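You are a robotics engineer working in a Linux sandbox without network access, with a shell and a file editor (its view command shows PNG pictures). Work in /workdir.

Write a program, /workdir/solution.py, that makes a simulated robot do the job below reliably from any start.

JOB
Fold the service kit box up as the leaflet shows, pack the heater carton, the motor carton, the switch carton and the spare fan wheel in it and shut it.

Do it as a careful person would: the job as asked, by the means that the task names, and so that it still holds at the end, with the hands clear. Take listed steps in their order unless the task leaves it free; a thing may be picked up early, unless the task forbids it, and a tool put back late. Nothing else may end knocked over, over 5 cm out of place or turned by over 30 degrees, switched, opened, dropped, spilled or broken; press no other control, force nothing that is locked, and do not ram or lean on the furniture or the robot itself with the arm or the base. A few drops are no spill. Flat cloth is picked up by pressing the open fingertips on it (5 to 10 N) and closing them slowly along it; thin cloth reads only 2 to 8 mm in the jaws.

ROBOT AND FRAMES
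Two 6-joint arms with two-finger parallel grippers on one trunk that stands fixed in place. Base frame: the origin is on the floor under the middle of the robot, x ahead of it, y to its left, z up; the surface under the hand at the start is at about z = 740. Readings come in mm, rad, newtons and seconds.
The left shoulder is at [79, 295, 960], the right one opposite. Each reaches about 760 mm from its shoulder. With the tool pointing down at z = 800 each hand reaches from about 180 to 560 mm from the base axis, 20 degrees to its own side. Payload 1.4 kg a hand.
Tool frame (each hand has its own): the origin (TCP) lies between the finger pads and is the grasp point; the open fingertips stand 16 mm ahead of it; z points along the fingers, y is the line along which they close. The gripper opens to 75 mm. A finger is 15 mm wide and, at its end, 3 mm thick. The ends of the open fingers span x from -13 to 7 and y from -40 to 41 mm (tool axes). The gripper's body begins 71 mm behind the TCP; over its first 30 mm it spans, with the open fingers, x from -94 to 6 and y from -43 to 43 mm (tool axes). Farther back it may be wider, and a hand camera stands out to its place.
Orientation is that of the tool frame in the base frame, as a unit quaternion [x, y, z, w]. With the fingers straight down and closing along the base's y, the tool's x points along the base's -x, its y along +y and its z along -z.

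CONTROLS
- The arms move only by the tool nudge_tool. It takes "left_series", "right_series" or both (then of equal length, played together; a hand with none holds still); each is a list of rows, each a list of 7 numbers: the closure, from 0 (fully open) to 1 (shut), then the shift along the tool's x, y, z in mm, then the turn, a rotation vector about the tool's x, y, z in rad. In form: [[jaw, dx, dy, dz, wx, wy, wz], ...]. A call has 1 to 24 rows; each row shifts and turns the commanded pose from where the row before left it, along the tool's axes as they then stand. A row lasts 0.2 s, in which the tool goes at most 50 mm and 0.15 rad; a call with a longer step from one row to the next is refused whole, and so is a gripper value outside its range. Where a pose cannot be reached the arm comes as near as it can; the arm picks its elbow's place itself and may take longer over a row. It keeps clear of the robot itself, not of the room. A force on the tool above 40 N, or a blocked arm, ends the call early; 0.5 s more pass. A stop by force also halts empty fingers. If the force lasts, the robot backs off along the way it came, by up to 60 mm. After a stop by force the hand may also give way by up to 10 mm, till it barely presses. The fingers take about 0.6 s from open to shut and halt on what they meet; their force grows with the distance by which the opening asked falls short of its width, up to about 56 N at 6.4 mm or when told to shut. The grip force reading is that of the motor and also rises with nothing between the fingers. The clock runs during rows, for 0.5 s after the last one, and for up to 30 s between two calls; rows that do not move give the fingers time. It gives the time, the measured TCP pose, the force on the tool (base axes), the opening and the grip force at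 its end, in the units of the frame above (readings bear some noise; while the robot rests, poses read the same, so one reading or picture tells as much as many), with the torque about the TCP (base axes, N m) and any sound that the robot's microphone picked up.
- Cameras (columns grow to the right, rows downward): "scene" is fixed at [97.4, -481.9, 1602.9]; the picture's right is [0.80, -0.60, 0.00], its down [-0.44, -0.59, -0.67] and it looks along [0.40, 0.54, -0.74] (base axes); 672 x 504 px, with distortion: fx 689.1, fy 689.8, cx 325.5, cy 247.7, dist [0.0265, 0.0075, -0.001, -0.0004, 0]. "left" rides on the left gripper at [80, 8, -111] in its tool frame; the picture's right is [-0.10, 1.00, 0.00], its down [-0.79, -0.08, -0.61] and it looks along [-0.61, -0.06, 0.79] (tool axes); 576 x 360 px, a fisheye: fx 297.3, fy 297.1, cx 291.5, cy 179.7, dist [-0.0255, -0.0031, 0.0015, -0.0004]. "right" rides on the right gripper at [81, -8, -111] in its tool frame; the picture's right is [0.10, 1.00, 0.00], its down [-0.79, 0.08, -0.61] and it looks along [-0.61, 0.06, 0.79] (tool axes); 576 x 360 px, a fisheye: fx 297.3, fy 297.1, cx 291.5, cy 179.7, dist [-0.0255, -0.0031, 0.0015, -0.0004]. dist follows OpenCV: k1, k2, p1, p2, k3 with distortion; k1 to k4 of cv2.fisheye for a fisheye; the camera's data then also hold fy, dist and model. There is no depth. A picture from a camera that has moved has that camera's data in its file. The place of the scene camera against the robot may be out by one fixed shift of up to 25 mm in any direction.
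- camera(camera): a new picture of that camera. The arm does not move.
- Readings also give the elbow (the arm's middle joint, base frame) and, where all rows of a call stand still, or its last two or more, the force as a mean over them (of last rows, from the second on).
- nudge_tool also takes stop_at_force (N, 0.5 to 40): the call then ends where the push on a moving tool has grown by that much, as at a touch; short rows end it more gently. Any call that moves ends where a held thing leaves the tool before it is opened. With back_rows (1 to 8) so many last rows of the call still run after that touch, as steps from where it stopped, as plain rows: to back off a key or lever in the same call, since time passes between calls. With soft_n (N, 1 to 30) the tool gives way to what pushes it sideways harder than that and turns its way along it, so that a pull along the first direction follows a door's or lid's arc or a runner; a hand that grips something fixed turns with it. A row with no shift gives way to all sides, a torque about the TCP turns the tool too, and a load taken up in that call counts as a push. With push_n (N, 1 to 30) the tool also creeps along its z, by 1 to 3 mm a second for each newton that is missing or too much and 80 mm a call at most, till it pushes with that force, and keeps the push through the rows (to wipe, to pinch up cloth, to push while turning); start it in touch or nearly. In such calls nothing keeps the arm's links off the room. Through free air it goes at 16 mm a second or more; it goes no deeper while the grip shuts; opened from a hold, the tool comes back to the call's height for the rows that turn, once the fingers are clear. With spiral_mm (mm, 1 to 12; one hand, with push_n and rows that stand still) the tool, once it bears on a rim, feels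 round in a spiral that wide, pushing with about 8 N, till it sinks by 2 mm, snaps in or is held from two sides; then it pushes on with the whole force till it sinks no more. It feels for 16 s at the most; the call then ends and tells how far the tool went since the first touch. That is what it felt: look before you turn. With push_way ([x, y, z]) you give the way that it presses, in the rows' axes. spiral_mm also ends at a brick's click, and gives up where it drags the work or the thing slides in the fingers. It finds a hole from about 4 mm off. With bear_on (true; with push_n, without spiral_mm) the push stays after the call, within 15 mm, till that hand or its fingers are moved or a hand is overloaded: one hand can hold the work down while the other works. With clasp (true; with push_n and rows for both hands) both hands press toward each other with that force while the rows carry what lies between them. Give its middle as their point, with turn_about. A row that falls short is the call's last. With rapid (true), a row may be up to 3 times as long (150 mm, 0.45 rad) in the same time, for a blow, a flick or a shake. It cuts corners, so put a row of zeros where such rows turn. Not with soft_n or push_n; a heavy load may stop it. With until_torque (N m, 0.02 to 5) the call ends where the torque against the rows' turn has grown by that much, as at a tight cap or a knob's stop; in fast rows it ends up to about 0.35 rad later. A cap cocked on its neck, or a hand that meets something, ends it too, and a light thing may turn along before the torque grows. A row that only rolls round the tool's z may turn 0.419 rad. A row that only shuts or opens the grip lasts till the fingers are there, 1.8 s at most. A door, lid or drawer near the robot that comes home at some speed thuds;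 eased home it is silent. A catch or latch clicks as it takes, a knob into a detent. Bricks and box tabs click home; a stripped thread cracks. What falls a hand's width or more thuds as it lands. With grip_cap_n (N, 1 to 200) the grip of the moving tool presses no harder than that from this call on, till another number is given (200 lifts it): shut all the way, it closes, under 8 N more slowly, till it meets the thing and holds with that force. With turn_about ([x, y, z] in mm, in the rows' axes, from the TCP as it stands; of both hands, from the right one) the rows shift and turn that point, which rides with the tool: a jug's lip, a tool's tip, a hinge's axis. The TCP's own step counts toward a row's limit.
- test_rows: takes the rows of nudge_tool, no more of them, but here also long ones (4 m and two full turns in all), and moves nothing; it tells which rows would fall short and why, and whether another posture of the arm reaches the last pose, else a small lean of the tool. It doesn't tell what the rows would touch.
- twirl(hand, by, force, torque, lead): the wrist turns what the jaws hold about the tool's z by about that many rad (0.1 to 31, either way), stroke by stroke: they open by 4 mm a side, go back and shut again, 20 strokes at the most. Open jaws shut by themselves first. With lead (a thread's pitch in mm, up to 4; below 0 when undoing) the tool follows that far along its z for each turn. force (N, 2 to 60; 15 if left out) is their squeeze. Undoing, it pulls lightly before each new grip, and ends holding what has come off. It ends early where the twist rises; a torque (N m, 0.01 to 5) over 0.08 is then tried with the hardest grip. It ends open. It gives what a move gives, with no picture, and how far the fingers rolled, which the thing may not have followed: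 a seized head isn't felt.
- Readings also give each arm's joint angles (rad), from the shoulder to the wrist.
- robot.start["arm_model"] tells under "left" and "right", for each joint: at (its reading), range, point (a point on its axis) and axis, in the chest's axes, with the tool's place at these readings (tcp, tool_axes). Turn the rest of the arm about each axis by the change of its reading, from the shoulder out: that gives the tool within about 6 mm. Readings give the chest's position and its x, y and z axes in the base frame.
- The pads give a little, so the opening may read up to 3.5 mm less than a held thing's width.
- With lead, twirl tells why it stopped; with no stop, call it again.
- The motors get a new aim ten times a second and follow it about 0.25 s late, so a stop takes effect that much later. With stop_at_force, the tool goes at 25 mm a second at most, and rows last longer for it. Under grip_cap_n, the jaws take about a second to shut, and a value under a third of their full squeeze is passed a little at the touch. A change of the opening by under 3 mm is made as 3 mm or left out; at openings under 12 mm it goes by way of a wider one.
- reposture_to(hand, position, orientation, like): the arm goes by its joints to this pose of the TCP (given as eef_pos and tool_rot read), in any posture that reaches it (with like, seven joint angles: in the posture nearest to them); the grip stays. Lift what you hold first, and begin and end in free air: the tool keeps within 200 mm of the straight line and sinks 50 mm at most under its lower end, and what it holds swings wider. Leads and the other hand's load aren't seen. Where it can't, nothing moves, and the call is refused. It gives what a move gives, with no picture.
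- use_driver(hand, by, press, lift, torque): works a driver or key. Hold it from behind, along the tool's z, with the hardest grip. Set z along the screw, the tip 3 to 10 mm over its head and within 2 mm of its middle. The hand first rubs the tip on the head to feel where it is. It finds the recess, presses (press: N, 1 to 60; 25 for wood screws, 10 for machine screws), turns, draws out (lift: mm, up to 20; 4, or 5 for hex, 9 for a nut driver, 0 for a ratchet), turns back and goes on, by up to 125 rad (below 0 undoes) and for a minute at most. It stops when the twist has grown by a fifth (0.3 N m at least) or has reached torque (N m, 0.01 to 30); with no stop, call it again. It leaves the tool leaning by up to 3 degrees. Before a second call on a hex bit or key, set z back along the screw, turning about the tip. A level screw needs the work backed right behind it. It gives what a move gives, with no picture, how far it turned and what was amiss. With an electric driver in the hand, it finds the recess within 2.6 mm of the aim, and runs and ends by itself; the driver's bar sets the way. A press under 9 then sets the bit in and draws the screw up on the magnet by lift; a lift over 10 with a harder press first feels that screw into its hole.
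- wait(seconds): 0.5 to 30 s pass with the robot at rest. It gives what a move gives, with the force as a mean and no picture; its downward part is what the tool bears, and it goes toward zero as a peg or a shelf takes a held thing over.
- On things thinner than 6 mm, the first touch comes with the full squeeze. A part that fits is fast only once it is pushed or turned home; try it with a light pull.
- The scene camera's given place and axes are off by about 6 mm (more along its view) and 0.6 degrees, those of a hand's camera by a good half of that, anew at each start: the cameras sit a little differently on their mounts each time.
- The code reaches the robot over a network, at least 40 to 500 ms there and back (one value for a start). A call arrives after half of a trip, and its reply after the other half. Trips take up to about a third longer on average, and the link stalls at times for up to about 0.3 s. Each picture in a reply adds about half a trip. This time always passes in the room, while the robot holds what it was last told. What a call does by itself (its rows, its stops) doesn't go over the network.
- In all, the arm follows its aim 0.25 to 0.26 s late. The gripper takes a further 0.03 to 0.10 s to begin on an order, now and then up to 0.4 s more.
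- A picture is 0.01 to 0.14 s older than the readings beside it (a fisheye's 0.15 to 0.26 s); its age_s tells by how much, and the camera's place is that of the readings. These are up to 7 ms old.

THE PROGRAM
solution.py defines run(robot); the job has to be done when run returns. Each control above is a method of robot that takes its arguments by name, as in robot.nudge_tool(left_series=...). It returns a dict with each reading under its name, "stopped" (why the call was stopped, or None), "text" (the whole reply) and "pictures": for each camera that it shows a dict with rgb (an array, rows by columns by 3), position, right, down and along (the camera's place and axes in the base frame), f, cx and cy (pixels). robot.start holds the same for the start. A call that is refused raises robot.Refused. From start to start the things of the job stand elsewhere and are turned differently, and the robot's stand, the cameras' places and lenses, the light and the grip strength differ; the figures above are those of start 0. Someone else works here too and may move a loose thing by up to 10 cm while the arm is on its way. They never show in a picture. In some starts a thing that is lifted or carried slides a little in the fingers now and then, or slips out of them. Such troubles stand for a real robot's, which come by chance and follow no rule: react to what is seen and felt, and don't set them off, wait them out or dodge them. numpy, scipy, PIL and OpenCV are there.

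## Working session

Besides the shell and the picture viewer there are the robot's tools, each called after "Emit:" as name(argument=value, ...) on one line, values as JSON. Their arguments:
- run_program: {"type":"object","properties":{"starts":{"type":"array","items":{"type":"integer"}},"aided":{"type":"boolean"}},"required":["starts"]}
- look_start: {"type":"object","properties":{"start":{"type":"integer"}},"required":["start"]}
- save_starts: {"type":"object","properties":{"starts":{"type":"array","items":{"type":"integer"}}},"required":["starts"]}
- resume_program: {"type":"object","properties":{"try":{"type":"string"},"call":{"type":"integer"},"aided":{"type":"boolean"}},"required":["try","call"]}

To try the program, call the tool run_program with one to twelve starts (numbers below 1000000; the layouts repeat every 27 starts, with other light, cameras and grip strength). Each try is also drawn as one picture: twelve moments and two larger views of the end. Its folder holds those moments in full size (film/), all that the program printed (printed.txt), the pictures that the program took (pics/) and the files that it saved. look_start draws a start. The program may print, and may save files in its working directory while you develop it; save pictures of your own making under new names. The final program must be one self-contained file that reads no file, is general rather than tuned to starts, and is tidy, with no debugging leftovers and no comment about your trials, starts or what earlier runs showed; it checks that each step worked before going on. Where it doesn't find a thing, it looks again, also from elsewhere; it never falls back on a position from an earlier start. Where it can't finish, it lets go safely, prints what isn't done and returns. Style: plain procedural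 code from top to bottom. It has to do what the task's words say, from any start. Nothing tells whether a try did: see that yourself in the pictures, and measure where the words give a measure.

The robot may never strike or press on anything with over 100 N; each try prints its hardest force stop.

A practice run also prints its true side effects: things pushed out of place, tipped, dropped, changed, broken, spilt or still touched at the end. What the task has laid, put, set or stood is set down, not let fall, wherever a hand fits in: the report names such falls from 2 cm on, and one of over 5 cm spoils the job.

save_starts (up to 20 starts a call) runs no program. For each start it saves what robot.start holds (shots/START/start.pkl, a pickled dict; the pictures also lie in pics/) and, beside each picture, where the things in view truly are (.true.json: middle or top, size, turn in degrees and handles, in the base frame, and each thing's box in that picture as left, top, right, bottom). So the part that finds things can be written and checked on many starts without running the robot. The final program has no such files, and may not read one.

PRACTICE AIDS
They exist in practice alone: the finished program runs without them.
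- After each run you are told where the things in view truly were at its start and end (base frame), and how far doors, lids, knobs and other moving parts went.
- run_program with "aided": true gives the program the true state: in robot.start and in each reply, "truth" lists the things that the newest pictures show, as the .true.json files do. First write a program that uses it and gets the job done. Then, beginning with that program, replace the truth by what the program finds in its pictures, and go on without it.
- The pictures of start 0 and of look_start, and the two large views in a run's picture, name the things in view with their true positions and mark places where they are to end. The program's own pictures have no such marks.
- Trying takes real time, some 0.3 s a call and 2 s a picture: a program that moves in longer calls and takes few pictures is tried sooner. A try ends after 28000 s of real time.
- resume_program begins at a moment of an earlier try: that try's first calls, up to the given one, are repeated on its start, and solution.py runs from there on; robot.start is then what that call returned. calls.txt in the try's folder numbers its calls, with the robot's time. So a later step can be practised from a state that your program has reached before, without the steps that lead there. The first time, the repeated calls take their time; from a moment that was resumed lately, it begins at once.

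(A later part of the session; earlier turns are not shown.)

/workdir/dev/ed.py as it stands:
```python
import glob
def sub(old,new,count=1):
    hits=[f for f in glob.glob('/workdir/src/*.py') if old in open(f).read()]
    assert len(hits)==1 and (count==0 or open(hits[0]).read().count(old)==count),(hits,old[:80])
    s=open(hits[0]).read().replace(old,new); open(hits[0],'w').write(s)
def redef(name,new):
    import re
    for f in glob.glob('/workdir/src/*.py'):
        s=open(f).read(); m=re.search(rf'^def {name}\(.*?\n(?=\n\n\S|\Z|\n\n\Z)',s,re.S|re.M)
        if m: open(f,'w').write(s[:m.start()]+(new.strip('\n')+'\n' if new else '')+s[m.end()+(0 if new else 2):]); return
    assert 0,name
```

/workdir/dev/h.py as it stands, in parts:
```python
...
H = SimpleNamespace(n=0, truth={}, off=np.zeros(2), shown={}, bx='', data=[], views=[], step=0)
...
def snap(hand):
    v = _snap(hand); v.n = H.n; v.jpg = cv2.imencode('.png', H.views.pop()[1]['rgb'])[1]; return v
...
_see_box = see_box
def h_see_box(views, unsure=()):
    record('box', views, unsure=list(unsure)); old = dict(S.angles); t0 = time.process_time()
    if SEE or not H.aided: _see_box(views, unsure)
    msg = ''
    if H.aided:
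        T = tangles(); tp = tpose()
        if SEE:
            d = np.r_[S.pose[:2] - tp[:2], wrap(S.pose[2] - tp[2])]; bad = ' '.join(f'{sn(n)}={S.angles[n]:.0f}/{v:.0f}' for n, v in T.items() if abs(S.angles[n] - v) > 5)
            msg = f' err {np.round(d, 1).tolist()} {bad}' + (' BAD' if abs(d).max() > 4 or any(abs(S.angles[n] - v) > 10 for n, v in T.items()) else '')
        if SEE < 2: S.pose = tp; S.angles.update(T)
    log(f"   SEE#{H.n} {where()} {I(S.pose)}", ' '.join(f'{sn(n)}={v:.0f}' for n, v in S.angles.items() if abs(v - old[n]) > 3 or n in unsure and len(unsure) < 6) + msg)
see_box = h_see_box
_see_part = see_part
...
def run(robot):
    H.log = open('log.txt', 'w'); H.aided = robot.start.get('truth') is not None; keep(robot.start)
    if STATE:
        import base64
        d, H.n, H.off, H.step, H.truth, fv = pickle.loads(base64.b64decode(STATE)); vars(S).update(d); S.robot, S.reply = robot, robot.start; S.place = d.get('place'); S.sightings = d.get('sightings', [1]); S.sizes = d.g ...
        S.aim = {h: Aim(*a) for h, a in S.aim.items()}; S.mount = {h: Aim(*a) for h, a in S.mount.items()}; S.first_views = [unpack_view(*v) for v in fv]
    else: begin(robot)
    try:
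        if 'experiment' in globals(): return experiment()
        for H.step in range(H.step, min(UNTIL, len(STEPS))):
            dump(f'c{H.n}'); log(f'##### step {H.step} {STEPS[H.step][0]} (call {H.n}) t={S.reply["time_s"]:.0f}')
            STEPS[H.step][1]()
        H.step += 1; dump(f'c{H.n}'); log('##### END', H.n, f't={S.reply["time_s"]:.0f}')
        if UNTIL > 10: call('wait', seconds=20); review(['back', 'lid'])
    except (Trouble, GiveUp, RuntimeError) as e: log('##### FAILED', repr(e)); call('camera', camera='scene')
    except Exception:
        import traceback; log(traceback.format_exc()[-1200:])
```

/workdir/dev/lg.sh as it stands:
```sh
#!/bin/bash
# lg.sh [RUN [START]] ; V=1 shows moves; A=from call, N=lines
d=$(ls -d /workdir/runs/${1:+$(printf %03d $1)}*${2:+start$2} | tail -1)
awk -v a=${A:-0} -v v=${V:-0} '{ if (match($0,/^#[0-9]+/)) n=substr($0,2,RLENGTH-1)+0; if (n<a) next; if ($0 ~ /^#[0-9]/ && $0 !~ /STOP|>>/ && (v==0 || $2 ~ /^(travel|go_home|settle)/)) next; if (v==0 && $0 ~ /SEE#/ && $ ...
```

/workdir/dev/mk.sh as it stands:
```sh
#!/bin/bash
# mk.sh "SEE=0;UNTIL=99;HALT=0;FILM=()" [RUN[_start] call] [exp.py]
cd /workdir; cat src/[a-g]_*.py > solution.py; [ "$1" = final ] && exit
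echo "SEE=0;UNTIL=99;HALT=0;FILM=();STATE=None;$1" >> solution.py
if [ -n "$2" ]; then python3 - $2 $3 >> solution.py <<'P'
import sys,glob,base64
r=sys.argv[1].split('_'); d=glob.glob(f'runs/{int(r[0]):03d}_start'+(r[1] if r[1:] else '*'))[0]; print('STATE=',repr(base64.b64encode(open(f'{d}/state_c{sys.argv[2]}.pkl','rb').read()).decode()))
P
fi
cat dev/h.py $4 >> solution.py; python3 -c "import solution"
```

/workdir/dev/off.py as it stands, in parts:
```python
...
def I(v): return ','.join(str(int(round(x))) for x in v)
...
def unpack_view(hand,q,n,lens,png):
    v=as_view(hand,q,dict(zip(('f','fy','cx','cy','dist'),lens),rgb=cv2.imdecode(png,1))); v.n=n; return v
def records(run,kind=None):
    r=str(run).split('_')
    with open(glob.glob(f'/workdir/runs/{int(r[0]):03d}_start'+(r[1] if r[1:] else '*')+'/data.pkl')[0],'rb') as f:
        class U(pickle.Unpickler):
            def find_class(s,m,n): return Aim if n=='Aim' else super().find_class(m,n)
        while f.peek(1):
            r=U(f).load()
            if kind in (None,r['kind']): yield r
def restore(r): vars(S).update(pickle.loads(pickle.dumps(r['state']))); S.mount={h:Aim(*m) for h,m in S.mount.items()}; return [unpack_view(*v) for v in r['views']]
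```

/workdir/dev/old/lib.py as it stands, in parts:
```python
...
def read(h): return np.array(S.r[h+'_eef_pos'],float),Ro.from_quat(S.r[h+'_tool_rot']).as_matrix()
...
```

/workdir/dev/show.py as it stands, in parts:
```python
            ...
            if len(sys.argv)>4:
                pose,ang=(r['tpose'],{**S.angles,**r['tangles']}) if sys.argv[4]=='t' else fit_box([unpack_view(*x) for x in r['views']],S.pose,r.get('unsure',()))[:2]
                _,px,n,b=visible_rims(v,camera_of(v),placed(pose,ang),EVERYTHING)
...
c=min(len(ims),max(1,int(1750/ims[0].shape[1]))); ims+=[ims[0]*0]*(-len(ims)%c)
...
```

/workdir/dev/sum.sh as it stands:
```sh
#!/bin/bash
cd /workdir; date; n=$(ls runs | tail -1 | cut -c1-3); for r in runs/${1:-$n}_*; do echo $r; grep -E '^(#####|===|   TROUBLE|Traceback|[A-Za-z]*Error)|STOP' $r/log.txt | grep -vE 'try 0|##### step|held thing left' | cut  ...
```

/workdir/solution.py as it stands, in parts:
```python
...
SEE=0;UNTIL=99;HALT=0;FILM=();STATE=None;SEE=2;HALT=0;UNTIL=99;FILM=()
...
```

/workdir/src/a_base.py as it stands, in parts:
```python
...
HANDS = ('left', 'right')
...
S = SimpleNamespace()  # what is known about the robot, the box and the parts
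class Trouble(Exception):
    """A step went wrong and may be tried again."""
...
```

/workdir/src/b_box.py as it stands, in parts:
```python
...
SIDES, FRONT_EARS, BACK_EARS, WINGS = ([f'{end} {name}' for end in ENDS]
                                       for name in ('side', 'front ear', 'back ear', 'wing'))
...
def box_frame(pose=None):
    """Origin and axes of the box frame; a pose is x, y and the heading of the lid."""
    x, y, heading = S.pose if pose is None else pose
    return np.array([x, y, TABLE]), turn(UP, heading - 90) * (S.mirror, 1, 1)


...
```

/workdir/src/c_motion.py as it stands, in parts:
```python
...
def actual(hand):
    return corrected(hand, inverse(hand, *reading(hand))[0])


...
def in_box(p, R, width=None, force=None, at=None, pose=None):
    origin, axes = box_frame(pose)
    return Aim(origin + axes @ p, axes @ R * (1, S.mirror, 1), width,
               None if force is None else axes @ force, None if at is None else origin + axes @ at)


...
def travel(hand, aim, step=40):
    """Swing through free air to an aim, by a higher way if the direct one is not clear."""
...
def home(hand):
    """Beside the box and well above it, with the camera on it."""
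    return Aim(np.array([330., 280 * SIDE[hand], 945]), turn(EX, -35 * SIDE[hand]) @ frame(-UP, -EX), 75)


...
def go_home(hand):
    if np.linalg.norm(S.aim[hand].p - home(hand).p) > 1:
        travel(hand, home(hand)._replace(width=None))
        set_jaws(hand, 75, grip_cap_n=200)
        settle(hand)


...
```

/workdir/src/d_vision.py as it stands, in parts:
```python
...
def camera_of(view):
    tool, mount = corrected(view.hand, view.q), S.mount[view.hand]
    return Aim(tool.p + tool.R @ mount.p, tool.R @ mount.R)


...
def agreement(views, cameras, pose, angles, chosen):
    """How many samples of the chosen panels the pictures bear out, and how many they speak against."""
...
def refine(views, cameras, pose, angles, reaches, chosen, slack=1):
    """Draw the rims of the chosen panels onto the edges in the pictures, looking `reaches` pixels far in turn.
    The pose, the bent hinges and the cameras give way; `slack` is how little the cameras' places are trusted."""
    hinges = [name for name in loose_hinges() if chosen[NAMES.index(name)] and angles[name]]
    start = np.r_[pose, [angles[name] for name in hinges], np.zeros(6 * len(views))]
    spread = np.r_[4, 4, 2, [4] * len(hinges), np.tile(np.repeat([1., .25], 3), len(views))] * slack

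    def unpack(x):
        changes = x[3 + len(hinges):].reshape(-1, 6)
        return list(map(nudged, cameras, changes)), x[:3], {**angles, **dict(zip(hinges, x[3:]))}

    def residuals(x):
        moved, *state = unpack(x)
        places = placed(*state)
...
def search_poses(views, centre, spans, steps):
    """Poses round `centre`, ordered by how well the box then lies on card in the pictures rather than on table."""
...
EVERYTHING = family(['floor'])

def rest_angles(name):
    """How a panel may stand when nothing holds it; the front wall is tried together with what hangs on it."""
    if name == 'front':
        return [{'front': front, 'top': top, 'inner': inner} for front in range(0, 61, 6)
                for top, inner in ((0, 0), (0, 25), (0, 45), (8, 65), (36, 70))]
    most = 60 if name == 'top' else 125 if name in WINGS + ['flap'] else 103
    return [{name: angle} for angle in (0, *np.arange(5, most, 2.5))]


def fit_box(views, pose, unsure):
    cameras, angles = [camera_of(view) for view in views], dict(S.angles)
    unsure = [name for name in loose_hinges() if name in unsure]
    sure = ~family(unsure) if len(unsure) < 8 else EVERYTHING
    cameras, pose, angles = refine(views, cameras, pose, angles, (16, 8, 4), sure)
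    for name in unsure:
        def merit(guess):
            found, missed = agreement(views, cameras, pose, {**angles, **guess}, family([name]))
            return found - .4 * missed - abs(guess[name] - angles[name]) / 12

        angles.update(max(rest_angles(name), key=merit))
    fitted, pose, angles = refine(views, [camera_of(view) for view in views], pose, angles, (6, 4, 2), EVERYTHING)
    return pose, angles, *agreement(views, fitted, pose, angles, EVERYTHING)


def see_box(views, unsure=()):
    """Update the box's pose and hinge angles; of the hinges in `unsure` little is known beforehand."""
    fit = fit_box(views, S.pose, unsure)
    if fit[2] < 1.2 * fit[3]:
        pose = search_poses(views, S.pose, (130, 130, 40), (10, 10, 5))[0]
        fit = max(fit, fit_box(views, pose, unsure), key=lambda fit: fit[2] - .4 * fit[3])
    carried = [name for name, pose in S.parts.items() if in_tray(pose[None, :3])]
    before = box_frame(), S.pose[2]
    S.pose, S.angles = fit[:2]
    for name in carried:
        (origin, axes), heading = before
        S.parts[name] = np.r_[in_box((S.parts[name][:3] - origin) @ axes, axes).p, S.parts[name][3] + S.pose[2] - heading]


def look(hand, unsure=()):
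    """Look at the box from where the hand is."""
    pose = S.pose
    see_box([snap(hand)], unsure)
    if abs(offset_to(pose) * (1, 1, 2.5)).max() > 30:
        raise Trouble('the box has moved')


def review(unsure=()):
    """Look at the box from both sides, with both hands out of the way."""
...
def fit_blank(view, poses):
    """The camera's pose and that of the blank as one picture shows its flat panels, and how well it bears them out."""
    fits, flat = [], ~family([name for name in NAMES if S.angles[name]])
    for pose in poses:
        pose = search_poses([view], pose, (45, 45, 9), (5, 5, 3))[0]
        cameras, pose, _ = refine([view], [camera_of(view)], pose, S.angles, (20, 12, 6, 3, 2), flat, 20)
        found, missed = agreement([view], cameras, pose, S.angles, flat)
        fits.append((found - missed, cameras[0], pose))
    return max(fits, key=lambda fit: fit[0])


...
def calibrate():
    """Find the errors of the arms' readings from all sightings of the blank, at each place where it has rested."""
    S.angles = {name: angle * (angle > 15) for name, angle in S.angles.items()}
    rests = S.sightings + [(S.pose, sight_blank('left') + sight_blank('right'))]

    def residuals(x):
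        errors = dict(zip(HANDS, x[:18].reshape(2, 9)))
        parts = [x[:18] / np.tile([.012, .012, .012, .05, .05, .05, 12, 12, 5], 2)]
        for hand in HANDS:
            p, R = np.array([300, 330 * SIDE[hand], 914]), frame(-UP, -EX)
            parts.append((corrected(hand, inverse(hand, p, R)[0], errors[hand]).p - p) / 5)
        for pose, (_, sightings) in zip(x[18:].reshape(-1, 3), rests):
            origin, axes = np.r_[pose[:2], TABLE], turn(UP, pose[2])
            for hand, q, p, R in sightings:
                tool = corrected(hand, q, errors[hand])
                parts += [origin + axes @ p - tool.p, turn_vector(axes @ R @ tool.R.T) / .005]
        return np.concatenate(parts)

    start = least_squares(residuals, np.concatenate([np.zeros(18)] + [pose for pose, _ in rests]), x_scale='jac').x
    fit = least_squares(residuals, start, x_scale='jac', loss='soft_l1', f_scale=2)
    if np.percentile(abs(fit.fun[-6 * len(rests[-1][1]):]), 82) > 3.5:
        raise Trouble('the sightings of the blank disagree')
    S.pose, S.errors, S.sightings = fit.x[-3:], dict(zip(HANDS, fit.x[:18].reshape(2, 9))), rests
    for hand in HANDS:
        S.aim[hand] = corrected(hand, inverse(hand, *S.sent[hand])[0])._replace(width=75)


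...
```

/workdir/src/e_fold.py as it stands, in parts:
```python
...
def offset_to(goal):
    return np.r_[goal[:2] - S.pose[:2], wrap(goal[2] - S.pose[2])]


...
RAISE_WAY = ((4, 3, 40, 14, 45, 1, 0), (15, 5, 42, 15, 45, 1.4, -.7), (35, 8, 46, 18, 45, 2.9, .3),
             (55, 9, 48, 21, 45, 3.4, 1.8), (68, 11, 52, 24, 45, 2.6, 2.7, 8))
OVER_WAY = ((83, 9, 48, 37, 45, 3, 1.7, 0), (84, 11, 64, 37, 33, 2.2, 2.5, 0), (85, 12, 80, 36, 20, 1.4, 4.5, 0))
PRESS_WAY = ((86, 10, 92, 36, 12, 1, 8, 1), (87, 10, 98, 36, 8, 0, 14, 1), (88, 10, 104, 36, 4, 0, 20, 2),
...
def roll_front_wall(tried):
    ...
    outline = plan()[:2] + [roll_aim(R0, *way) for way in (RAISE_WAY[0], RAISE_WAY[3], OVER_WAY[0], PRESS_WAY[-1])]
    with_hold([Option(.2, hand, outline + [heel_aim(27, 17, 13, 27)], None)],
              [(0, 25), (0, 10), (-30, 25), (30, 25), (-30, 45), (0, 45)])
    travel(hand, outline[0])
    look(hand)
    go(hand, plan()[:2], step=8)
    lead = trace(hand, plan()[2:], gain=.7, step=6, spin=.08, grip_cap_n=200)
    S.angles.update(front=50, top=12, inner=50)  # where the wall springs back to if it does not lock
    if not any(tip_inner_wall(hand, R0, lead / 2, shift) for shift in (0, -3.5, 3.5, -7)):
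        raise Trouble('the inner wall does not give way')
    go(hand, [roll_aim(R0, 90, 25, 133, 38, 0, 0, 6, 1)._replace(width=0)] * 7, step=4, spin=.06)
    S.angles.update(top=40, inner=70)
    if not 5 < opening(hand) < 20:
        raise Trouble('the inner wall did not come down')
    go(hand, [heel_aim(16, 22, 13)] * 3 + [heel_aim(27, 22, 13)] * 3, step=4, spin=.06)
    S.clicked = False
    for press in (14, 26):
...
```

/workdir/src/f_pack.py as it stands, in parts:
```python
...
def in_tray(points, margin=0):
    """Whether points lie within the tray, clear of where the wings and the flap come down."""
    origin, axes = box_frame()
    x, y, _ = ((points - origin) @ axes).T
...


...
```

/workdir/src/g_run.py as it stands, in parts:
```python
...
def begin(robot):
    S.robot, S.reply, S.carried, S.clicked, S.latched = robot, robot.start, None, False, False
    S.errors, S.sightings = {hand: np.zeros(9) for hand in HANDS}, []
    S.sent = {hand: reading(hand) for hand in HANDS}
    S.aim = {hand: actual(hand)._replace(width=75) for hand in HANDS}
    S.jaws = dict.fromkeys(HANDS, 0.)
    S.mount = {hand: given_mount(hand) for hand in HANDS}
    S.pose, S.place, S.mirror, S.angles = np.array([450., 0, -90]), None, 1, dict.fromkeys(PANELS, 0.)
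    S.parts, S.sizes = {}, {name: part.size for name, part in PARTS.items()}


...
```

View /workdir/v/s.png

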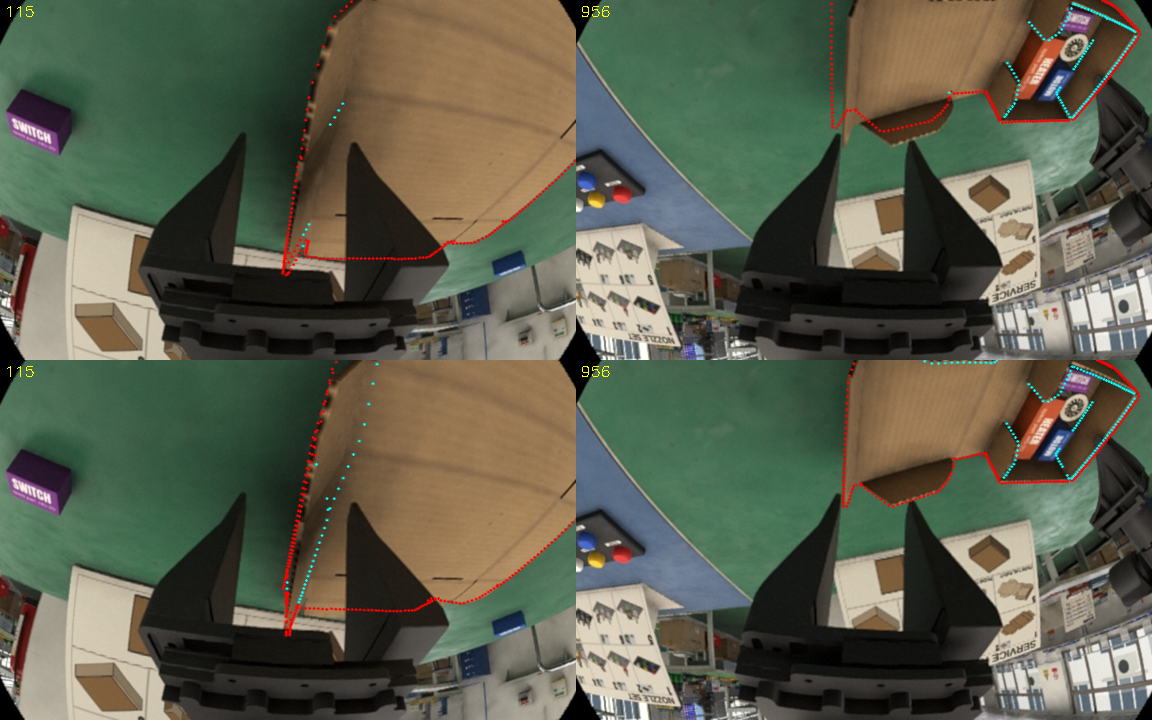

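```bash
cd /workdir; cat > /tmp/e.py <<'E'
exec(open('/workdir/dev/ed.py').read())
sub("np.r_[4, 4, 2, [4] * len(hinges), np.tile(np.repeat([1., .25], 3), len(views))] * slack","np.r_[3.5, 3.5, 2, [4] * len(hinges), np.tile(np.repeat([2.5, .6], 3), len(views))] * slack")
sub("(20, 12, 6, 3, 2), flat, 20)","(20, 12, 6, 3, 2), flat, 8)")
sub("""    fitted, pose, angles = refine(views, [camera_of(view) for view in views], pose, angles, (6, 4, 2), EVERYTHING)
    return pose, angles, *agreement(views, fitted, pose, angles, EVERYTHING)""",
"""    cameras, pose, angles = refine(views, [camera_of(view) for view in views], pose, angles, (8, 4, 2), EVERYTHING)
    found, missed = agreement(views, cameras, pose, angles, EVERYTHING)
    return SimpleNamespace(pose=pose, angles=angles, cameras=cameras, found=found, missed=missed)""")
redef('see_box','''
def see_box(views, unsure=()):
    """Update the box's pose and hinge angles, and give the cameras' true poses; of `unsure` hinges little is known."""
    fit = fit_box(views, S.pose, unsure)
    if fit.found < 1.2 * fit.missed:
        pose = search_poses(views, S.pose, (130, 130, 40), (10, 10, 5))[0]
        fit = max(fit, fit_box(views, pose, unsure), key=lambda fit: fit.found - .4 * fit.missed)
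    packed = [name for name, pose in S.parts.items() if in_tray(pose[None, :3])]
    (origin, axes), turned = box_frame(), fit.pose[2] - S.pose[2]
    S.pose, S.angles = fit.pose, fit.angles
    for name in packed:
        S.parts[name] = np.r_[in_box((S.parts[name][:3] - origin) @ axes, axes).p, S.parts[name][3] + turned]
    return fit.cameras
''')
redef('look','''
def look(hand, unsure=()):
    """Look at the box from where the hand is, and correct the hand's readings by what it sees until it goes home."""
    pose, mount, S.errors[hand] = S.pose, S.mount[hand], S.usual_errors[hand]
    camera, = see_box([snap(hand)], unsure)
    S.errors[hand] = S.errors[hand] + np.r_[np.zeros(6), camera.p - camera.R @ mount.R.T @ mount.p - actual(hand).p]
    if abs(offset_to(pose) * (1, 1, 2.5)).max() > 30:
        raise Trouble('the box has moved')
''')
sub("""        travel(hand, home(hand)._replace(width=None))
""","""        S.errors[hand] = S.usual_errors[hand]
        travel(hand, home(hand)._replace(width=None))
""")
sub("""    S.pose, S.errors, S.sightings = fit.x[-3:], dict(zip(HANDS, fit.x[:18].reshape(2, 9))), rests
""","""    S.pose, S.errors, S.sightings = fit.x[-3:], dict(zip(HANDS, fit.x[:18].reshape(2, 9))), rests
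    S.usual_errors = dict(S.errors)
""")
sub("""    S.errors, S.sightings = {hand: np.zeros(9) for hand in HANDS}, []
""","""    S.errors, S.usual_errors, S.sightings = *({hand: np.zeros(9) for hand in HANDS} for _ in range(2)), []
""")
s=open('/workdir/dev/h.py').read()
s=s.replace("    if SEE or not H.aided: _see_box(views, unsure)\n","    cams = _see_box(views, unsure)\n")
s=s.replace("""len(unsure) < 6) + msg)
""","""len(unsure) < 6) + msg + (' tip ' + I((cams[0].p - cams[0].R @ S.mount[views[0].hand].R.T @ S.mount[views[0].hand].p - actual(views[0].hand).p) @ box_frame()[1]) if len(views) == 1 else ''))
    return cams
""")
s=s.replace("S.sightings = d.get('sightings', [1]);","S.sightings = d.get('sightings', [1]); S.usual_errors = d.get('usual_errors', dict(S.errors));")
open('/workdir/dev/h.py','w').write(s)
s=open('/workdir/dev/show.py').read().replace("fit_box([unpack_view(*x) for x in r['views']],S.pose,r.get('unsure',()))[:2]","(lambda f:(f.pose,f.angles))(fit_box([unpack_view(*x) for x in r['views']],S.pose,r.get('unsure',())))")
open('/workdir/dev/show.py','w').write(s)
E
python3 /tmp/e.py; cat > /tmp/t3.py <<'E'
exec(open('/workdir/dev/off.py').read())
P={531:(55,9,48),537:(68,11,52),543:(80,9,56),549:(84,11,64)}
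for r in records('106_8','box'):
    if r['n'] in P:
      for pr in (P[r['n']],(88,10,70),(76,10,80)):
        v=restore(r)[0]; S.angles.update(zip(('front','top','inner'),pr)); S.angles.update(dict.fromkeys(FRONT_EARS,86))
        f=fit_box([v],S.pose,()); c=f.cameras[0]; m=S.mount[v.hand]; o,a=box_frame(f.pose)
        print(r['n'],pr,'tip',I((c.p-c.R@m.R.T@m.p-o)@a),'angles',I([f.angles[n] for n in ('front','top','inner')]),'true',I([r['tangles'][n] for n in ('front','top','inner')]),round(f.found),round(f.missed))
E
python3 /tmp/t3.py
```

```text
531 (55, 9, 48) tip 61,-95,70 angles 56,9,48 true 40,9,60 95 65
531 (88, 10, 70) tip 59,-96,70 angles 89,9,69 true 40,9,60 87 67
531 (76, 10, 80) tip 58,-96,70 angles 75,9,79 true 40,9,60 87 68
537 (68, 11, 52) tip 60,-85,63 angles 68,10,51 true 50,10,68 81 22
537 (88, 10, 70) tip 58,-86,64 angles 88,13,73 true 50,10,68 83 26
537 (76, 10, 80) tip 58,-87,64 angles 76,10,80 true 50,10,68 84 28
543 (80, 9, 56) tip 59,-64,76 angles 82,7,53 true 76,6,47 95 22
543 (88, 10, 70) tip 59,-64,76 angles 86,4,63 true 76,6,47 90 26
543 (76, 10, 80) tip 59,-63,76 angles 77,9,79 true 76,6,47 91 46
549 (84, 11, 64) tip 62,-56,50 angles 83,12,65 true 81,10,69 90 19
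549 (88, 10, 70) tip 62,-57,50 angles 87,9,69 true 81,10,69 89 16
549 (76, 10, 80) tip 62,-57,50 angles 75,8,78 true 81,10,69 87 21
```

```bash
cd /workdir; cat > /tmp/e.py <<'E'
exec(open('/workdir/dev/ed.py').read())
sub("(68, 11, 52, 24, 45, 2.6, 2.7, 8))","(68, 11, 52, 24, 50, 2.6, 2.7, 8))")
sub("OVER_WAY = ((83, 9, 48, 37, 45, 3, 1.7, 0), (84, 11, 64, 37, 33, 2.2, 2.5, 0), (85, 12, 80, 36, 20, 1.4, 4.5, 0))",
    "OVER_WAY = ((83, 9, 50, 36, 50, 3, 1.7, 0), (84, 11, 64, 37, 37, 2.2, 2.5, 0), (85, 12, 80, 36, 22, 1.4, 4.5, 0))")
sub("for shift in (0, -3.5, 3.5, -7)","for shift in (0, 3.5, -3.5, 7)")
s=open('/workdir/dev/h.py').read()
s=s.replace("        if 'experiment' in globals(): return experiment()\n","        if 'prepare' in globals(): prepare()\n        if 'experiment' in globals(): return experiment()\n")
open('/workdir/dev/h.py','w').write(s)
E
python3 /tmp/e.py; cat > /tmp/x1.py <<'E'
def prepare():
    S.angles.update(top=0, inner=30, front=0, back=0, lid=0, flap=0, **dict.fromkeys(WINGS, 0))
E
dev/mk.sh "SEE=2;HALT=0;UNTIL=99;FILM=()" 104_8 506 /tmp/x1.py
```

```text
(no output)
```

Emit:
resume_program(try="104_start8", call=506, aided=true)

```text
start 8: the program ran to its end; ended at 2004 s after 657 calls; force stops 0; side effects: none; picture: runs/107_start8/film.png
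truly, at the start (base frame, mm): service kit box middle [424.0, 187.0, 741.0], turned 26.0 degrees; heater carton middle [595.0, 535.0, 753.0], turned -94.0 degrees; service kit box inside top [423.0, 188.0, 743.0], turned 26.0 degrees; motor carton middle [645.0, 148.0, 753.0], turned -15.0 degrees; switch carton middle [486.0, -315.0, 751.0], turned 115.0 degrees; spare fan wheel middle [346.0, -251.0, 748.0], turned 64.0 degrees; service kit box back wall middle [382.0, 271.0, 741.0], turned to -0.0 degrees (shut 90.0, open 0.0); service kit box lid middle [343.0, 350.0, 741.0], turned to -0.0 degrees (shut 90.0, open 0.0); service kit box left back ear middle [283.0, 221.0, 741.0], turned to 0.0 degrees (shut 90.0, open 0.0); service kit box left lid wing middle [252.0, 309.0, 741.0], turned to 0.0 degrees (shut 90.0, open 0.0); service kit box right back ear middle [482.0, 319.0, 741.0], turned to 0.0 degrees (shut 90.0, open 0.0); service kit box left side middle [324.0, 138.0, 741.0], turned to 0.0 degrees (shut 90.0, open 0.0); service kit box right lid wing middle [432.0, 397.0, 741.0], turned to 0.0 degrees (shut 90.0, open 0.0); service kit box lid flap middle [306.0, 426.0, 741.0], turned to 0.0 degrees (shut 90.0, open 0.0); service kit box right side middle [523.0, 236.0, 741.0], turned to -0.0 degrees (shut 90.0, open 0.0); service kit box front wall middle [465.0, 102.0, 741.0], turned to -0.0 degrees (shut 90.0, open 0.0)
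truly, at the end (base frame, mm): service kit box middle [436.0, -214.0, 741.0], turned 15.0 degrees; heater carton middle [444.0, -171.0, 756.0], turned -165.0 degrees; service kit box inside top [436.0, -212.0, 743.0], turned 15.0 degrees; motor carton middle [481.0, -215.0, 756.0], turned 16.0 degrees; switch carton middle [375.0, -211.0, 754.0], turned 106.0 degrees; spare fan wheel middle [424.0, -231.0, 751.0], turned -174.0 degrees; service kit box lid flap middle [421.0, -155.0, 912.0], turned to 64.1 degrees (shut 90.0, open 0.0); service kit box left lid wing middle [341.0, -165.0, 843.0], turned to 98.1 degrees (shut 90.0, open 0.0); service kit box left side middle [352.0, -236.0, 766.0], turned to 88.9 degrees (shut 90.0, open 0.0); service kit box wall top middle [453.0, -278.0, 791.0], turned to 83.6 degrees (shut 90.0, open 0.0); service kit box lid middle [413.0, -127.0, 843.0], turned to 47.1 degrees (shut 90.0, open 0.0); service kit box inner wall middle [452.0, -274.0, 767.0], turned to 95.5 degrees (shut 90.0, open 0.0); service kit box left back ear middle [363.0, -168.0, 766.0], turned to 94.5 degrees (shut 90.0, open 0.0); service kit box front wall middle [454.0, -281.0, 766.0], turned to 89.4 degrees (shut 90.0, open 0.0); service kit box right lid wing middle [495.0, -125.0, 844.0], turned to 98.7 degrees (shut 90.0, open 0.0); service kit box back wall middle [415.0, -132.0, 761.0], turned to 51.6 degrees (shut 90.0, open 0.0)
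truly, parts that move: service kit box back wall turns from 90 (shut) to 0 (open) degrees: -0 at the start, -0.1 to 90.6 on the way, 51.6 at the end; service kit box lid turns from 90 (shut) to 0 (open) degrees: -0 at the start, -1.8 to 86.2 on the way, 47.1 at the end; service kit box left back ear turns from 90 (shut) to 0 (open) degrees: 0 at the start, 0 to 172 on the way, 94.5 at the end; service kit box left lid wing turns from 90 (shut) to 0 (open) degrees: 0 at the start, 0 to 172 on the way, 98.1 at the end; service kit box right back ear turns from 90 (shut) to 0 (open) degrees: 0 at the start, 0 to 159.1 on the way, 90 at the end; service kit box left side turns from 90 (shut) to 0 (open) degrees: 0 at the start, 0 to 89.2 on the way, 88.9 at the end; service kit box right lid wing turns from 90 (shut) to 0 (open) degrees: 0 at the start, 0 to 172 on the way, 98.7 at the end; service kit box lid flap turns from 90 (shut) to 0 (open) degrees: 0 at the start, 0 to 119.8 on the way, 64.1 at the end
Could not shut the lid this time: the box has moved
Could not shut the lid this time: the box has moved
```

```bash
cd /workdir; dev/sum.sh; V=1 A=510 N=30 X='with_hold|OPT' dev/lg.sh 107 8 | sed -E 's/(tip_inner_wall|roll_front_wall)<[a-z_]+//'; V=1 A=$(grep -m1 '##### step 9' runs/107_start8/log.txt | sed -E 's/.*call ([0-9]+).*/\1/') N=62 dev/lg.sh 107 8 | sed -E 's/<(shut_lid|tuck_flap)//'
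```

```text
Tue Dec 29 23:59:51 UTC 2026
runs/107_start8
=== pack the heater carton try 1 (call 859, step 8)
=== shut the lid try 1 (call 1023, step 9)
   TROUBLE the box has moved
=== shut the lid try 2 (call 1050, step 9)
   TROUBLE the box has moved
=== shut the lid try 3 (call 1080, step 9)
=== shut the lid try 4 (call 1120, step 9)
##### END 1158 t=1979
   SEE#513 look<roll_front_wall 400,-36,87 NFE=78 err [-2.2, 0.1, 0.9]  tip -1,0,2
#514  r:58,-180,5 e0,-1,2 F0,0,1 o0 g36
#515  r:57,-162,3 e-1,-1,0 F-2,-1,-1 o0 g35
#516  r:60,-145,7 e1,-3,-1 F-6,-3,-3 o0 g35 | top=2 inner=41
#517  r:59,-132,27 e1,0,-2 F-6,-2,-4 o0 g35 | front=10 top=5 inner=48
#518  r:58,-118,47 e1,0,-6 F2,-3,-3 o0 g35 | front=30 inner=50
#519  r:56,-96,69 e-1,-1,-5 F-5,-3,-1 o0 g35 | front=46 top=8 inner=57
#520  r:56,-86,63 e-2,0,-2 F5,-2,3 o35 g1 | front=55 inner=64
#521  r:56,-60,71 e-3,2,5 F-6,-1,1 o42 g0 | front=83 top=5 inner=43 NFE=88 FS=77 FFE=88
#522  r:56,-58,71 e-5,6,10 F-3,-2,5 o42 g0 | front=85 inner=40
#523  r:59,-55,56 e-3,7,5 F3,-3,4 o43 g1 | top=9 inner=64
#524  r:59,-56,56 e-2,9,2 F0,0,3 o43 g1
#525  r:59,-57,55 e-2,7,4 F-2,1,3 o40 g1 | front=83 top=11 inner=75
#526  r:59,-56,54 e-2,7,3 F2,-1,5 o40 g1
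#527  r:58,-54,55 e-2,8,4 F3,-1,8 o40 g1 | front=87 inner=78 NFE=93 FFE=92
#528  r:57,-51,49 e-3,11,1 F2,1,12 o40 g2 | front=92 top=9 inner=86 NS=80 NFE=100 FS=80 FFE=99
#529  r:57,-52,46 e-3,13,1 F1,1,18 o40 g2 | inner=92
#530  r:55,-55,24 e-6,13,-16 F1,3,14 o37 g2 | front=89 top=24 inner=113 NS=84 NFE=90 FS=84 FFE=90
#531  r:56,-63,20 e-2,-2,-3 F0,0,5 o8 g50 | top=57 inner=122 NS=88 FS=88
#532  r:57,-63,22 e-1,2,0 F3,-1,-1 o11 g4 | top=53
#533  r:58,-63,21 e0,2,4 F0,1,15 o11 g4 | top=56 inner=119
#534  r:61,-62,20 e3,3,3 F2,0,27 o14 g0 | top=71 inner=102
#535  r:61,-65,20 e3,0,3 F0,0,28 o9 g24 | inner=110
#536  r:61,-64,17 e3,1,0 F0,0,26 o13 g0 | top=88 inner=93 >> heard: click, click
#537  r:61,-65,17 e3,0,0 F-3,2,26 o9 g26 | top=89 NS=89 FS=89
#538  r:61,-65,17 e3,0,0 F2,0,27 o13 g0 | inner=91
#539  r:54,-65,91 e0,0,-1 F-4,2,-1 o30 g0
#543 finish<roll_front_wall l:-1,45,75 e0,1,-4 F0,0,-1 o0 g36
   SEE#550 review 402,-37,87  err [-1.3, -1.1, 0.7] 
=== fold the near back ear try 0 (call 550, step 5)
   SEE#975 look 399,-45,94 NW=99 err [-0.8, 1.6, 0.2]  tip 0,0,4
#976 tuck_flap r:-1,-66,40 e-1,-1,2 F-5,-1,-1 o45 g0
#977 tuck_flap r:-1,-65,39 e-1,-1,1 F2,0,1 o21 g0
#978 tuck_flap r:0,-64,39 e-1,0,3 F0,-1,1 o21 g0
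   OPT lift_lid left 0.18  z-41,-35,-84 x91,-16,-37 2
   SEE#982 look<lift_lid 400,-48,94 flap=63 FBE=86 err [0.4, -0.7, 0.4]  tip 1,0,-1
#983 lift_lid l:3,253,31 e3,0,0 F3,1,1 o40 g0
#984 lift_lid l:1,253,31 e1,0,0 F1,1,0 o2 g50 | flap=67
#985 lift_lid l:0,145,180 e0,5,0 F5,6,-2 o2 g50 | lid=5 flap=46
#986 lift_lid l:24,249,143 e0,0,-3 F0,-1,-2 o34 g0 | lid=0 flap=54
   SEE#988 look<lift_lid 403,-50,94 back=13 lid=1 flap=53 err [2.1, -0.6, 0.3] back=13/4 tip 1,0,-1
   OPT swing_lid_over left 0.14  z0,-79,-62 x100,0,0 4
#991 swing_lid_over l:-1,283,17 e-1,0,10 F1,1,5 o45 g0
#992 swing_lid_over l:3,155,97 e3,-3,1 F0,1,-2 o45 g0 | lid=5
#993 swing_lid_over l:1,125,83 e1,-8,11 F2,2,1 o45 g0 | back=65
#994 swing_lid_over l:2,101,86 e2,-8,5 F1,2,0 o45 g0 | back=78
#995 swing_lid_over l:3,77,85 e3,-6,2 F0,1,1 o45 g0 | back=90 lid=8
#996 swing_lid_over l:2,62,73 e2,2,-4 F0,4,2 o45 g0 | lid=28
#997 swing_lid_over l:2,54,63 e2,2,-5 F1,2,2 o52 g0 | lid=46 FBE=92
#998 swing_lid_over l:2,54,60 e2,4,0 F1,5,5 o56 g0 | lid=49
#999 tuck_flap r:2,-126,78 e2,2,-3 F1,0,0 o0 g39 | lid=50 flap=49
#1000 tuck_flap l:2,49,54 e2,-1,-5 F-1,1,2 o56 g1 | lid=61
   SEE#1002 look 402,-53,95 lid=62 flap=50 NW=82 err [1.6, 0.7, 1.2] NW=82/98 FBE=86/92 BAD tip -2,1,4
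#1003 tuck_flap r:-2,-103,75 e-2,0,4 F0,0,1 o0 g39
#1004 tuck_flap l:1,51,52 e1,1,-7 F-2,3,4 o56 g0 r:0,-77,70 e-1,-3,1 F-1,-2,0 o0 g39 | lid=64 flap=55
#1005 tuck_flap l:1,52,56 e1,2,-3 F-2,3,4 o56 g0 r:0,-63,68 e-1,-3,-2 F0,-3,0 o0 g39 | lid=59 flap=82
#1006 tuck_flap l:2,50,59 e2,0,0 F0,4,6 o56 g0 r:1,-46,70 e-1,4,-2 F1,-3,-2 o0 g38 | lid=53 flap=110
#1007 tuck_flap l:2,50,59 e2,0,1 F-1,4,6 o56 g0 r:1,-46,69 e0,7,-1 F0,-3,-1 o0 g38
#1008 tuck_flap l:2,48,54 e2,0,3 F1,5,8 o59 g1 r:1,-46,60 e0,11,1 F-1,-2,-2 o0 g38 | lid=58 flap=114
#1009 tuck_flap l:2,46,49 e2,-1,3 F0,4,9 o59 g1 r:1,-50,47 e1,10,0 F1,-2,-2 o0 g39 | lid=64 flap=112
#1010 tuck_flap l:1,50,37 e1,3,-10 F0,0,7 o59 g2 r:1,-114,76 e1,-2,-5 F1,0,-1 o0 g39 | back=87 lid=86 flap=48 NBE=89 FBE=89
#1011 press_lid l:1,49,36 e1,3,-5 F1,0,10 o59 g2 | back=90 flap=40
#1012 press_lid l:3,49,108 e3,3,-21 F0,0,0 o59 g0 | back=70 lid=57 flap=50
#1013 press_lid l:3,48,124 e3,2,-5 F4,3,-1 o59 g0 | back=66
   SEE#1023 review<press_lid 398,-54,94 back=90 lid=0 flap=83 err [-2.9, 6.4, -0.4] back=90/66 lid=0/48 flap=83/50 NW=84/98 BAD
=== shut the lid try 1 (call 1023, step 9)
   OPT tuck_flap right 0.30  z0,50,-87 x100,0,0 4
   SEE#1027 look 401,-59,95 NW=88 err [0.1, 1.6, 1.1] back=90/66 lid=0/48 flap=83/50 NW=88/98 BAD tip 0,1,4
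#1028 tuck_flap r:0,-65,40 e0,-1,2 F2,0,0 o45 g0 | back=51
#1029 tuck_flap r:-1,-65,40 e-1,-1,2 F2,0,0 o21 g0
#1030 tuck_flap r:-2,-65,39 e-2,-1,3 F0,0,1 o21 g0
   OPT swing_lid_over left 0.30  z0,-69,-72 x100,0,0 5
#1033 swing_lid_over l:-1,128,107 e-1,0,2 F-5,0,0 o45 g0
#1034 swing_lid_over l:1,90,107 e1,1,3 F0,1,0 o45 g0 | back=56
#1035 tuck_flap r:0,-126,78 e0,1,-3 F-6,0,-1 o0 g38
#1036 tuck_flap l:0,48,56 e0,-2,-3 F5,4,4 o55 g0 | back=63 lid=60 NBE=92
   SEE#1038 look 394,68,96 back=80 lid=60 err [-11.8, 174.7, -0.0] back=80/63 NW=86/98 BAD tip -1,-2,-1
   TROUBLE the box has moved
#1039 withdraw<back_off r:10,-265,148 e2,2,-3 F0,1,-3 o0 g38
#1043 withdraw<back_off l:8,-64,125 e2,1,-6 F5,3,-2 o74 g0 | back=52 lid=49
   SEE#1050 review<shut_box 413,-69,121 back=65 lid=56 flap=0 NBE=100 NW=95 FBE=103 FW=88 err [8, 40.9, 23.8] back=65/52 lid=56/49 flap=0/51 NBE=100/9
=== shut the lid try 2 (call 1050, step 9)
   OPT tuck_flap right 0.25  z-17,49,-85 x98,9,-15 2
   SEE#1054 look 409,-70,110  err [3.6, 39.6, 12.7] back=66/52 lid=58/49 flap=0/51 NBE=100/92 FBE=103/88 FW=88/99 BAD tip 0,0,0
#1055 tuck_flap r:-6,-66,42 e-6,-1,4 F-5,0,1 o45 g0
#1056 tuck_flap r:-3,-64,40 e-3,0,2 F-1,0,0 o21 g0
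#1057 tuck_flap r:2,-63,37 e0,1,0 F1,0,0 o21 g0
   OPT swing_lid_over left 0.25  z17,-68,-71 x98,12,12 5
#1061 swing_lid_over l:0,115,85 e0,0,2 F1,2,2 o64 g0
#1062 swing_lid_over l:-1,56,53 e-1,3,-11 F3,6,4 o54 g1 | back=64 lid=60
#1063 swing_lid_over l:-1,54,53 e-1,3,-10 F-1,1,2 o54 g0 | NBE=93
#1064 swing_lid_over l:-1,54,54 e-1,4,-8 F1,2,3 o54 g1
```

```bash
cd /workdir; for r in 104_start25 101_start0 097_start7; do echo $r; awk '/swing_lid_over:/{f=1} f&&/tuck_flap:|press_lid:|SEE#|swing_lid_over:/{print}' runs/$r/log.txt | grep -v -E 'OPT|travel' | sed -E 's/(tuck_flap|press_lid|swing_lid_over|look):[0-9]+<[a-z_]+//; s/ o0 g[34].//' | tail -17 | cut -c1-130; done
```

```text
104_start25
#966  r:2,53,62 e2,3,2 F2,5,7 o56 g0 | 
#967  l:3,-127,77 e3,1,-4 F0,0,-2 | lid=51 flap=48
#968  r:1,48,55 e1,-2,-4 F4,2,2 o56 g1 | lid=62
   SEE#970  401,56,-93 back=93 lid=58 flap=59 NW=101 err [2.0, 1.0, -0.4] flap=59/48 BAD
#971  l:-1,-103,74 e-1,0,3 F1,-1,1 | 
#972  l:1,-79,67 e1,-5,-2 F2,-2,-1 r:0,50,52 e0,0,-7 F1,3,4 o56 g0 | lid=66 flap=58
#973  l:2,-62,67 e2,-2,-5 F0,-3,-1 r:1,50,57 e1,0,-2 F-2,2,5 o56 g0 | lid=60 flap=88
#974  l:1,-46,71 e2,4,-3 F1,-3,-3 r:1,48,60 e1,-2,1 F-1,5,5 o56 g0 | lid=54 flap=114
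#975  l:1,-46,71 e3,7,-1 F1,-3,-1 r:1,48,60 e1,-2,2 F-1,5,7 o56 g0 | 
#976  l:1,-47,61 e4,9,1 F0,-3,-2 r:0,46,55 e0,-2,3 F-2,4,8 o59 g1 | lid=60 flap=118
#977  l:1,-49,47 e4,10,-1 F0,-1,-1 r:0,44,49 e0,-3,2 F2,4,9 o59 g2 | lid=67 FBE=92
#978  l:2,-114,77 e2,-2,-4 F0,1,0 r:-1,50,34 e-1,3,-12 F1,-1,6 o59 g2 | back=87 lid=91 flap=88 NBE=89 FBE=89
#979  r:0,51,32 e0,5,-9 F1,1,8 o59 g2 | lid=95 flap=84
#980  r:0,47,117 e0,1,-12 F-1,0,-1 o59 g0 | 
#981  r:0,47,123 e0,1,-6 F-1,0,-1 o59 g0 | 
   SEE#991 review:874<press_lid 400,61,-93 back=89 lid=89 err [0.3, 1.5, -0.2] lid=89/95 NBE=98/90
   SEE#996 review:874 400,61,-93 back=89 lid=89 err [0.2, 1.5, -0.2] lid=89/95 NBE=98/90
101_start0
#986  r:0,53,61 e0,3,1 F3,5,6 o57 g0 | lid=49
#987  l:3,-126,78 e3,2,-3 F0,0,-1 | 
#988  r:0,48,54 e0,-1,-5 F1,2,3 o57 g1 | lid=61
   SEE#990  412,54,-89 back=93 lid=58 flap=59 NW=85 FBE=78 err [0.0, -0.5, -0.8] flap=59/52 NBE=11/95 NW=85/99 FBE=78/93 BAD
#991  l:0,-102,74 e0,0,3 F1,-1,1 | 
#992  l:2,-78,70 e2,-3,0 F-1,-2,0 r:-1,51,53 e-1,1,-6 F-1,2,4 o57 g0 | lid=64 flap=58
#993  l:2,-64,66 e3,-3,-4 F2,-3,-1 r:-1,51,55 e-1,1,-3 F0,3,4 o57 g0 | lid=60 flap=83
#994  l:1,-47,70 e3,3,-3 F2,-3,-2 r:-1,48,60 e-1,-2,1 F-1,5,5 o57 g0 | lid=54 flap=111
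#995  l:1,-46,71 e4,7,-1 F1,-3,-3 r:-1,48,60 e-1,-2,2 F-2,3,6 o57 g0 | 
#996  l:1,-46,62 e4,10,2 F-1,-1,-2 r:-1,47,55 e-1,-1,3 F1,5,8 o60 g1 | lid=57 flap=118
#997  l:1,-49,47 e4,11,1 F1,-1,-3 r:-1,44,49 e-1,-3,2 F0,3,9 o60 g2 | lid=65 FBE=91
#998  l:0,-113,78 e0,0,-3 F-1,1,0 r:-1,50,37 e-1,2,-9 F1,-1,5 o60 g2 | back=87 lid=86 flap=92 NBE=89
#999  r:0,52,31 e0,6,-10 F2,2,9 o60 g2 | inner=94 lid=95 flap=84
#1000  r:0,48,108 e0,2,-21 F-3,-1,0 o60 g0 | 
#1001  r:0,47,124 e0,1,-5 F1,1,-1 o60 g0 | 
   SEE#1011 review:845<press_lid 410,58,-89 back=89 lid=89 err [-2.4, -0.9, 0.1] lid=89/95 NBE=12/90 NW=85/98 FBE=79/90 BAD
   SEE#1016 review:845 410,58,-89 back=89 lid=89 err [-2.3, -0.8, 0.2] lid=89/95 NBE=13/90 NW=85/98 FBE=78/90 BAD
097_start7
#783  r:0,283,17 e0,-1,11 F5,-2,4 o45 g0 | lid=0
#784  r:1,154,98 e1,-4,2 F-6,2,-1 o45 g0 | lid=5
#785  r:0,123,82 e0,-9,10 F-1,3,1 o45 g0 | back=66
#786  r:2,101,84 e2,-9,3 F0,1,-1 o45 g0 | back=79
#787  r:2,77,84 e2,-5,1 F2,2,1 o45 g0 | back=90 lid=9
#788  r:3,62,73 e3,2,-4 F2,4,2 o45 g0 | lid=29 FBE=94
#789  r:3,53,63 e3,1,-5 F3,3,3 o52 g0 | lid=49
#790  r:3,54,61 e3,4,1 F3,4,6 o55 g0 | FBE=96
   SEE#793  401,53,-87 back=95 lid=58 flap=59 FW=104 err [-0.6, -1.4, -0.4] lid=58/64 flap=59/51 FBE=86/96
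   SEE#812 review:840<shut_lid 400,60,-87 back=89 lid=89 FBE=83 err [-2.5, 0.8, 0.8] lid=89/95 NBE=97/90 FBE=83/90
   SEE#815 review:840 400,60,-87 back=89 lid=89 FBE=76 err [-2.5, 0.7, 0.7] lid=89/95 NBE=97/90 FBE=76/90 BAD
```

```bash
cd /workdir; cat > /tmp/e.py <<'E'
exec(open('/workdir/dev/ed.py').read())
redef('rest_angles','''
def rest_angles(name):
    """How a panel may stand when nothing holds it; the two long chains of panels are tried as a whole."""
    if name == 'front':
        return [{'front': front, 'top': top, 'inner': inner} for front in range(0, 61, 6)
                for top, inner in ((0, 0), (0, 25), (0, 45), (8, 65), (36, 70))]
    if name == 'back' and S.angles['lid'] > 20:
        return [{'back': back, 'lid': lid, 'flap': 55 if lid < 80 else 85} for back in range(4, 89, 7)
                for lid in (0, 15, 30, 42, 50, 58, 70, 82, 94)]
    most = 60 if name == 'top' else 125 if name in WINGS + ['flap'] else 103
    return [{name: angle} for angle in (0, *np.arange(5, most, 2.5))]
''')
sub("""        pose = search_poses(views, S.pose, (130, 130, 40), (10, 10, 5))[0]
        fit = max(fit, fit_box(views, pose, unsure), key=lambda fit: fit.found - .4 * fit.missed)
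""","""        moved = fit_box(views, search_poses(views, S.pose, (130, 130, 40), (10, 10, 5))[0], unsure)
        if moved.found > 1.2 * moved.missed and moved.found - fit.found > .4 * (moved.missed - fit.missed) + 10:
            fit = moved
""")
E
python3 /tmp/e.py; cat > /tmp/t3.py <<'E'
exec(open('/workdir/dev/off.py').read())
for r in records(sys.argv[1],'box'):
    if r['n']>=int(sys.argv[2]):
        v=restore(r); S.latched=True; t=time.time()
        if len(v)==2:
            S.angles.update(back=88,lid=90,flap=86,**dict.fromkeys(WINGS,98),**dict.fromkeys(BACK_EARS,90)); S.pose=r['tpose']+(2,-2,0)
        f=fit_box(v,S.pose,r['unsure']); 
        print(r['n'],r['where'],len(r['unsure']),'err',I(f.pose-r['tpose']),'angles',I([f.angles[n] for n in ('back','lid','flap',*WINGS,*BACK_EARS)]),'true',I([r['tangles'][n] for n in ('back','lid','flap',*WINGS,*BACK_EARS)]),round(f.found),round(f.missed),round(time.time()-t,1))
E
python3 /tmp/t3.py 107_8 960; python3 /tmp/t3.py 104_25 985
```

```text
971 review:886<finish 0 err -4,-4,0 angles 89,89,85,97,97,90,90 true 4,0,62,98,99,93,89 351 267 0.3
975 look:876<tuck_flap 0 err -1,2,0 angles 4,0,58,99,99,93,90 true 4,0,62,98,99,93,89 159 51 0.2
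982 look:876<lift_lid 1 err 0,-1,0 angles 3,0,63,96,98,93,86 true 4,0,62,98,99,93,89 142 49 0.3
988 look:876<lift_lid 2 err 2,-1,0 angles 13,1,53,94,98,93,86 true 4,0,54,98,99,93,89 153 27 0.4
1002 look:876<tuck_flap 0 err 2,1,1 angles 90,62,50,82,99,94,86 true 91,61,49,98,99,93,92 129 41 0.2
1023 review:886<press_lid 2 err 0,3,1 angles 58,42,53,98,98,90,90 true 66,48,50,98,99,89,88 274 340 1.4
1027 look:876<tuck_flap 0 err 0,2,1 angles 90,0,83,88,99,92,85 true 66,48,50,98,99,89,88 76 90 0.2
1038 look:876<tuck_flap 0 err -5,48,-2 angles 88,65,56,85,99,91,85 true 63,60,51,98,99,92,88 26 141 0.2
1050 review:886<shut_box 15 err 0,2,0 angles 59,42,54,94,104,91,91 true 52,49,51,98,99,92,88 277 364 2.0
1054 look:876<tuck_flap 0 err 4,40,13 angles 66,58,0,94,88,100,103 true 52,49,51,98,99,92,88 29 189 0.2
1068 look:876<tuck_flap 0 err 3,45,13 angles 89,68,55,94,88,100,103 true 64,60,51,98,99,94,89 6 249 0.2
1080 review:886<shut_box 15 err -1,1,0 angles 58,43,52,98,104,91,93 true 52,49,51,98,99,94,89 273 379 2.1
1084 look:876<tuck_flap 0 err -5,37,0 angles 55,59,0,98,94,104,102 true 52,49,51,98,99,94,89 53 97 0.2
1099 look:876<tuck_flap 0 err -5,45,0 angles 84,62,56,103,94,104,102 true 66,59,51,98,99,94,91 58 138 0.2
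1120 review:886<press_lid 2 err 0,1,0 angles 56,43,60,98,102,91,91 true 52,47,64,98,99,95,90 302 348 1.4
1124 look:876<tuck_flap 0 err 0,1,1 angles 90,0,88,105,94,101,96 true 52,47,64,98,99,95,90 95 83 0.2
1137 look:876<tuck_flap 0 err -12,49,-5 angles 87,70,55,106,94,100,96 true 63,60,64,98,99,95,90 27 180 0.2
1158 review:886<press_lid 2 err 2,3,0 angles 51,48,56,97,98,91,91 true 52,47,64,98,99,94,90 257 389 1.4
1163 review:886 2 err 0,3,1 angles 53,46,55,98,100,91,91 true 52,47,64,98,99,94,90 239 380 1.4
991 review:874<press_lid 2 err 1,1,0 angles 87,90,85,98,97,90,89 true 88,95,84,97,98,90,90 534 263 1.5
996 review:874 2 err 1,1,0 angles 87,90,85,98,98,90,89 true 88,95,84,97,98,90,90 529 271 1.5
```

```bash
cd /workdir; python3 dev/show.py 107_8 1023,1027 1 t
```

```text
(no output)
```

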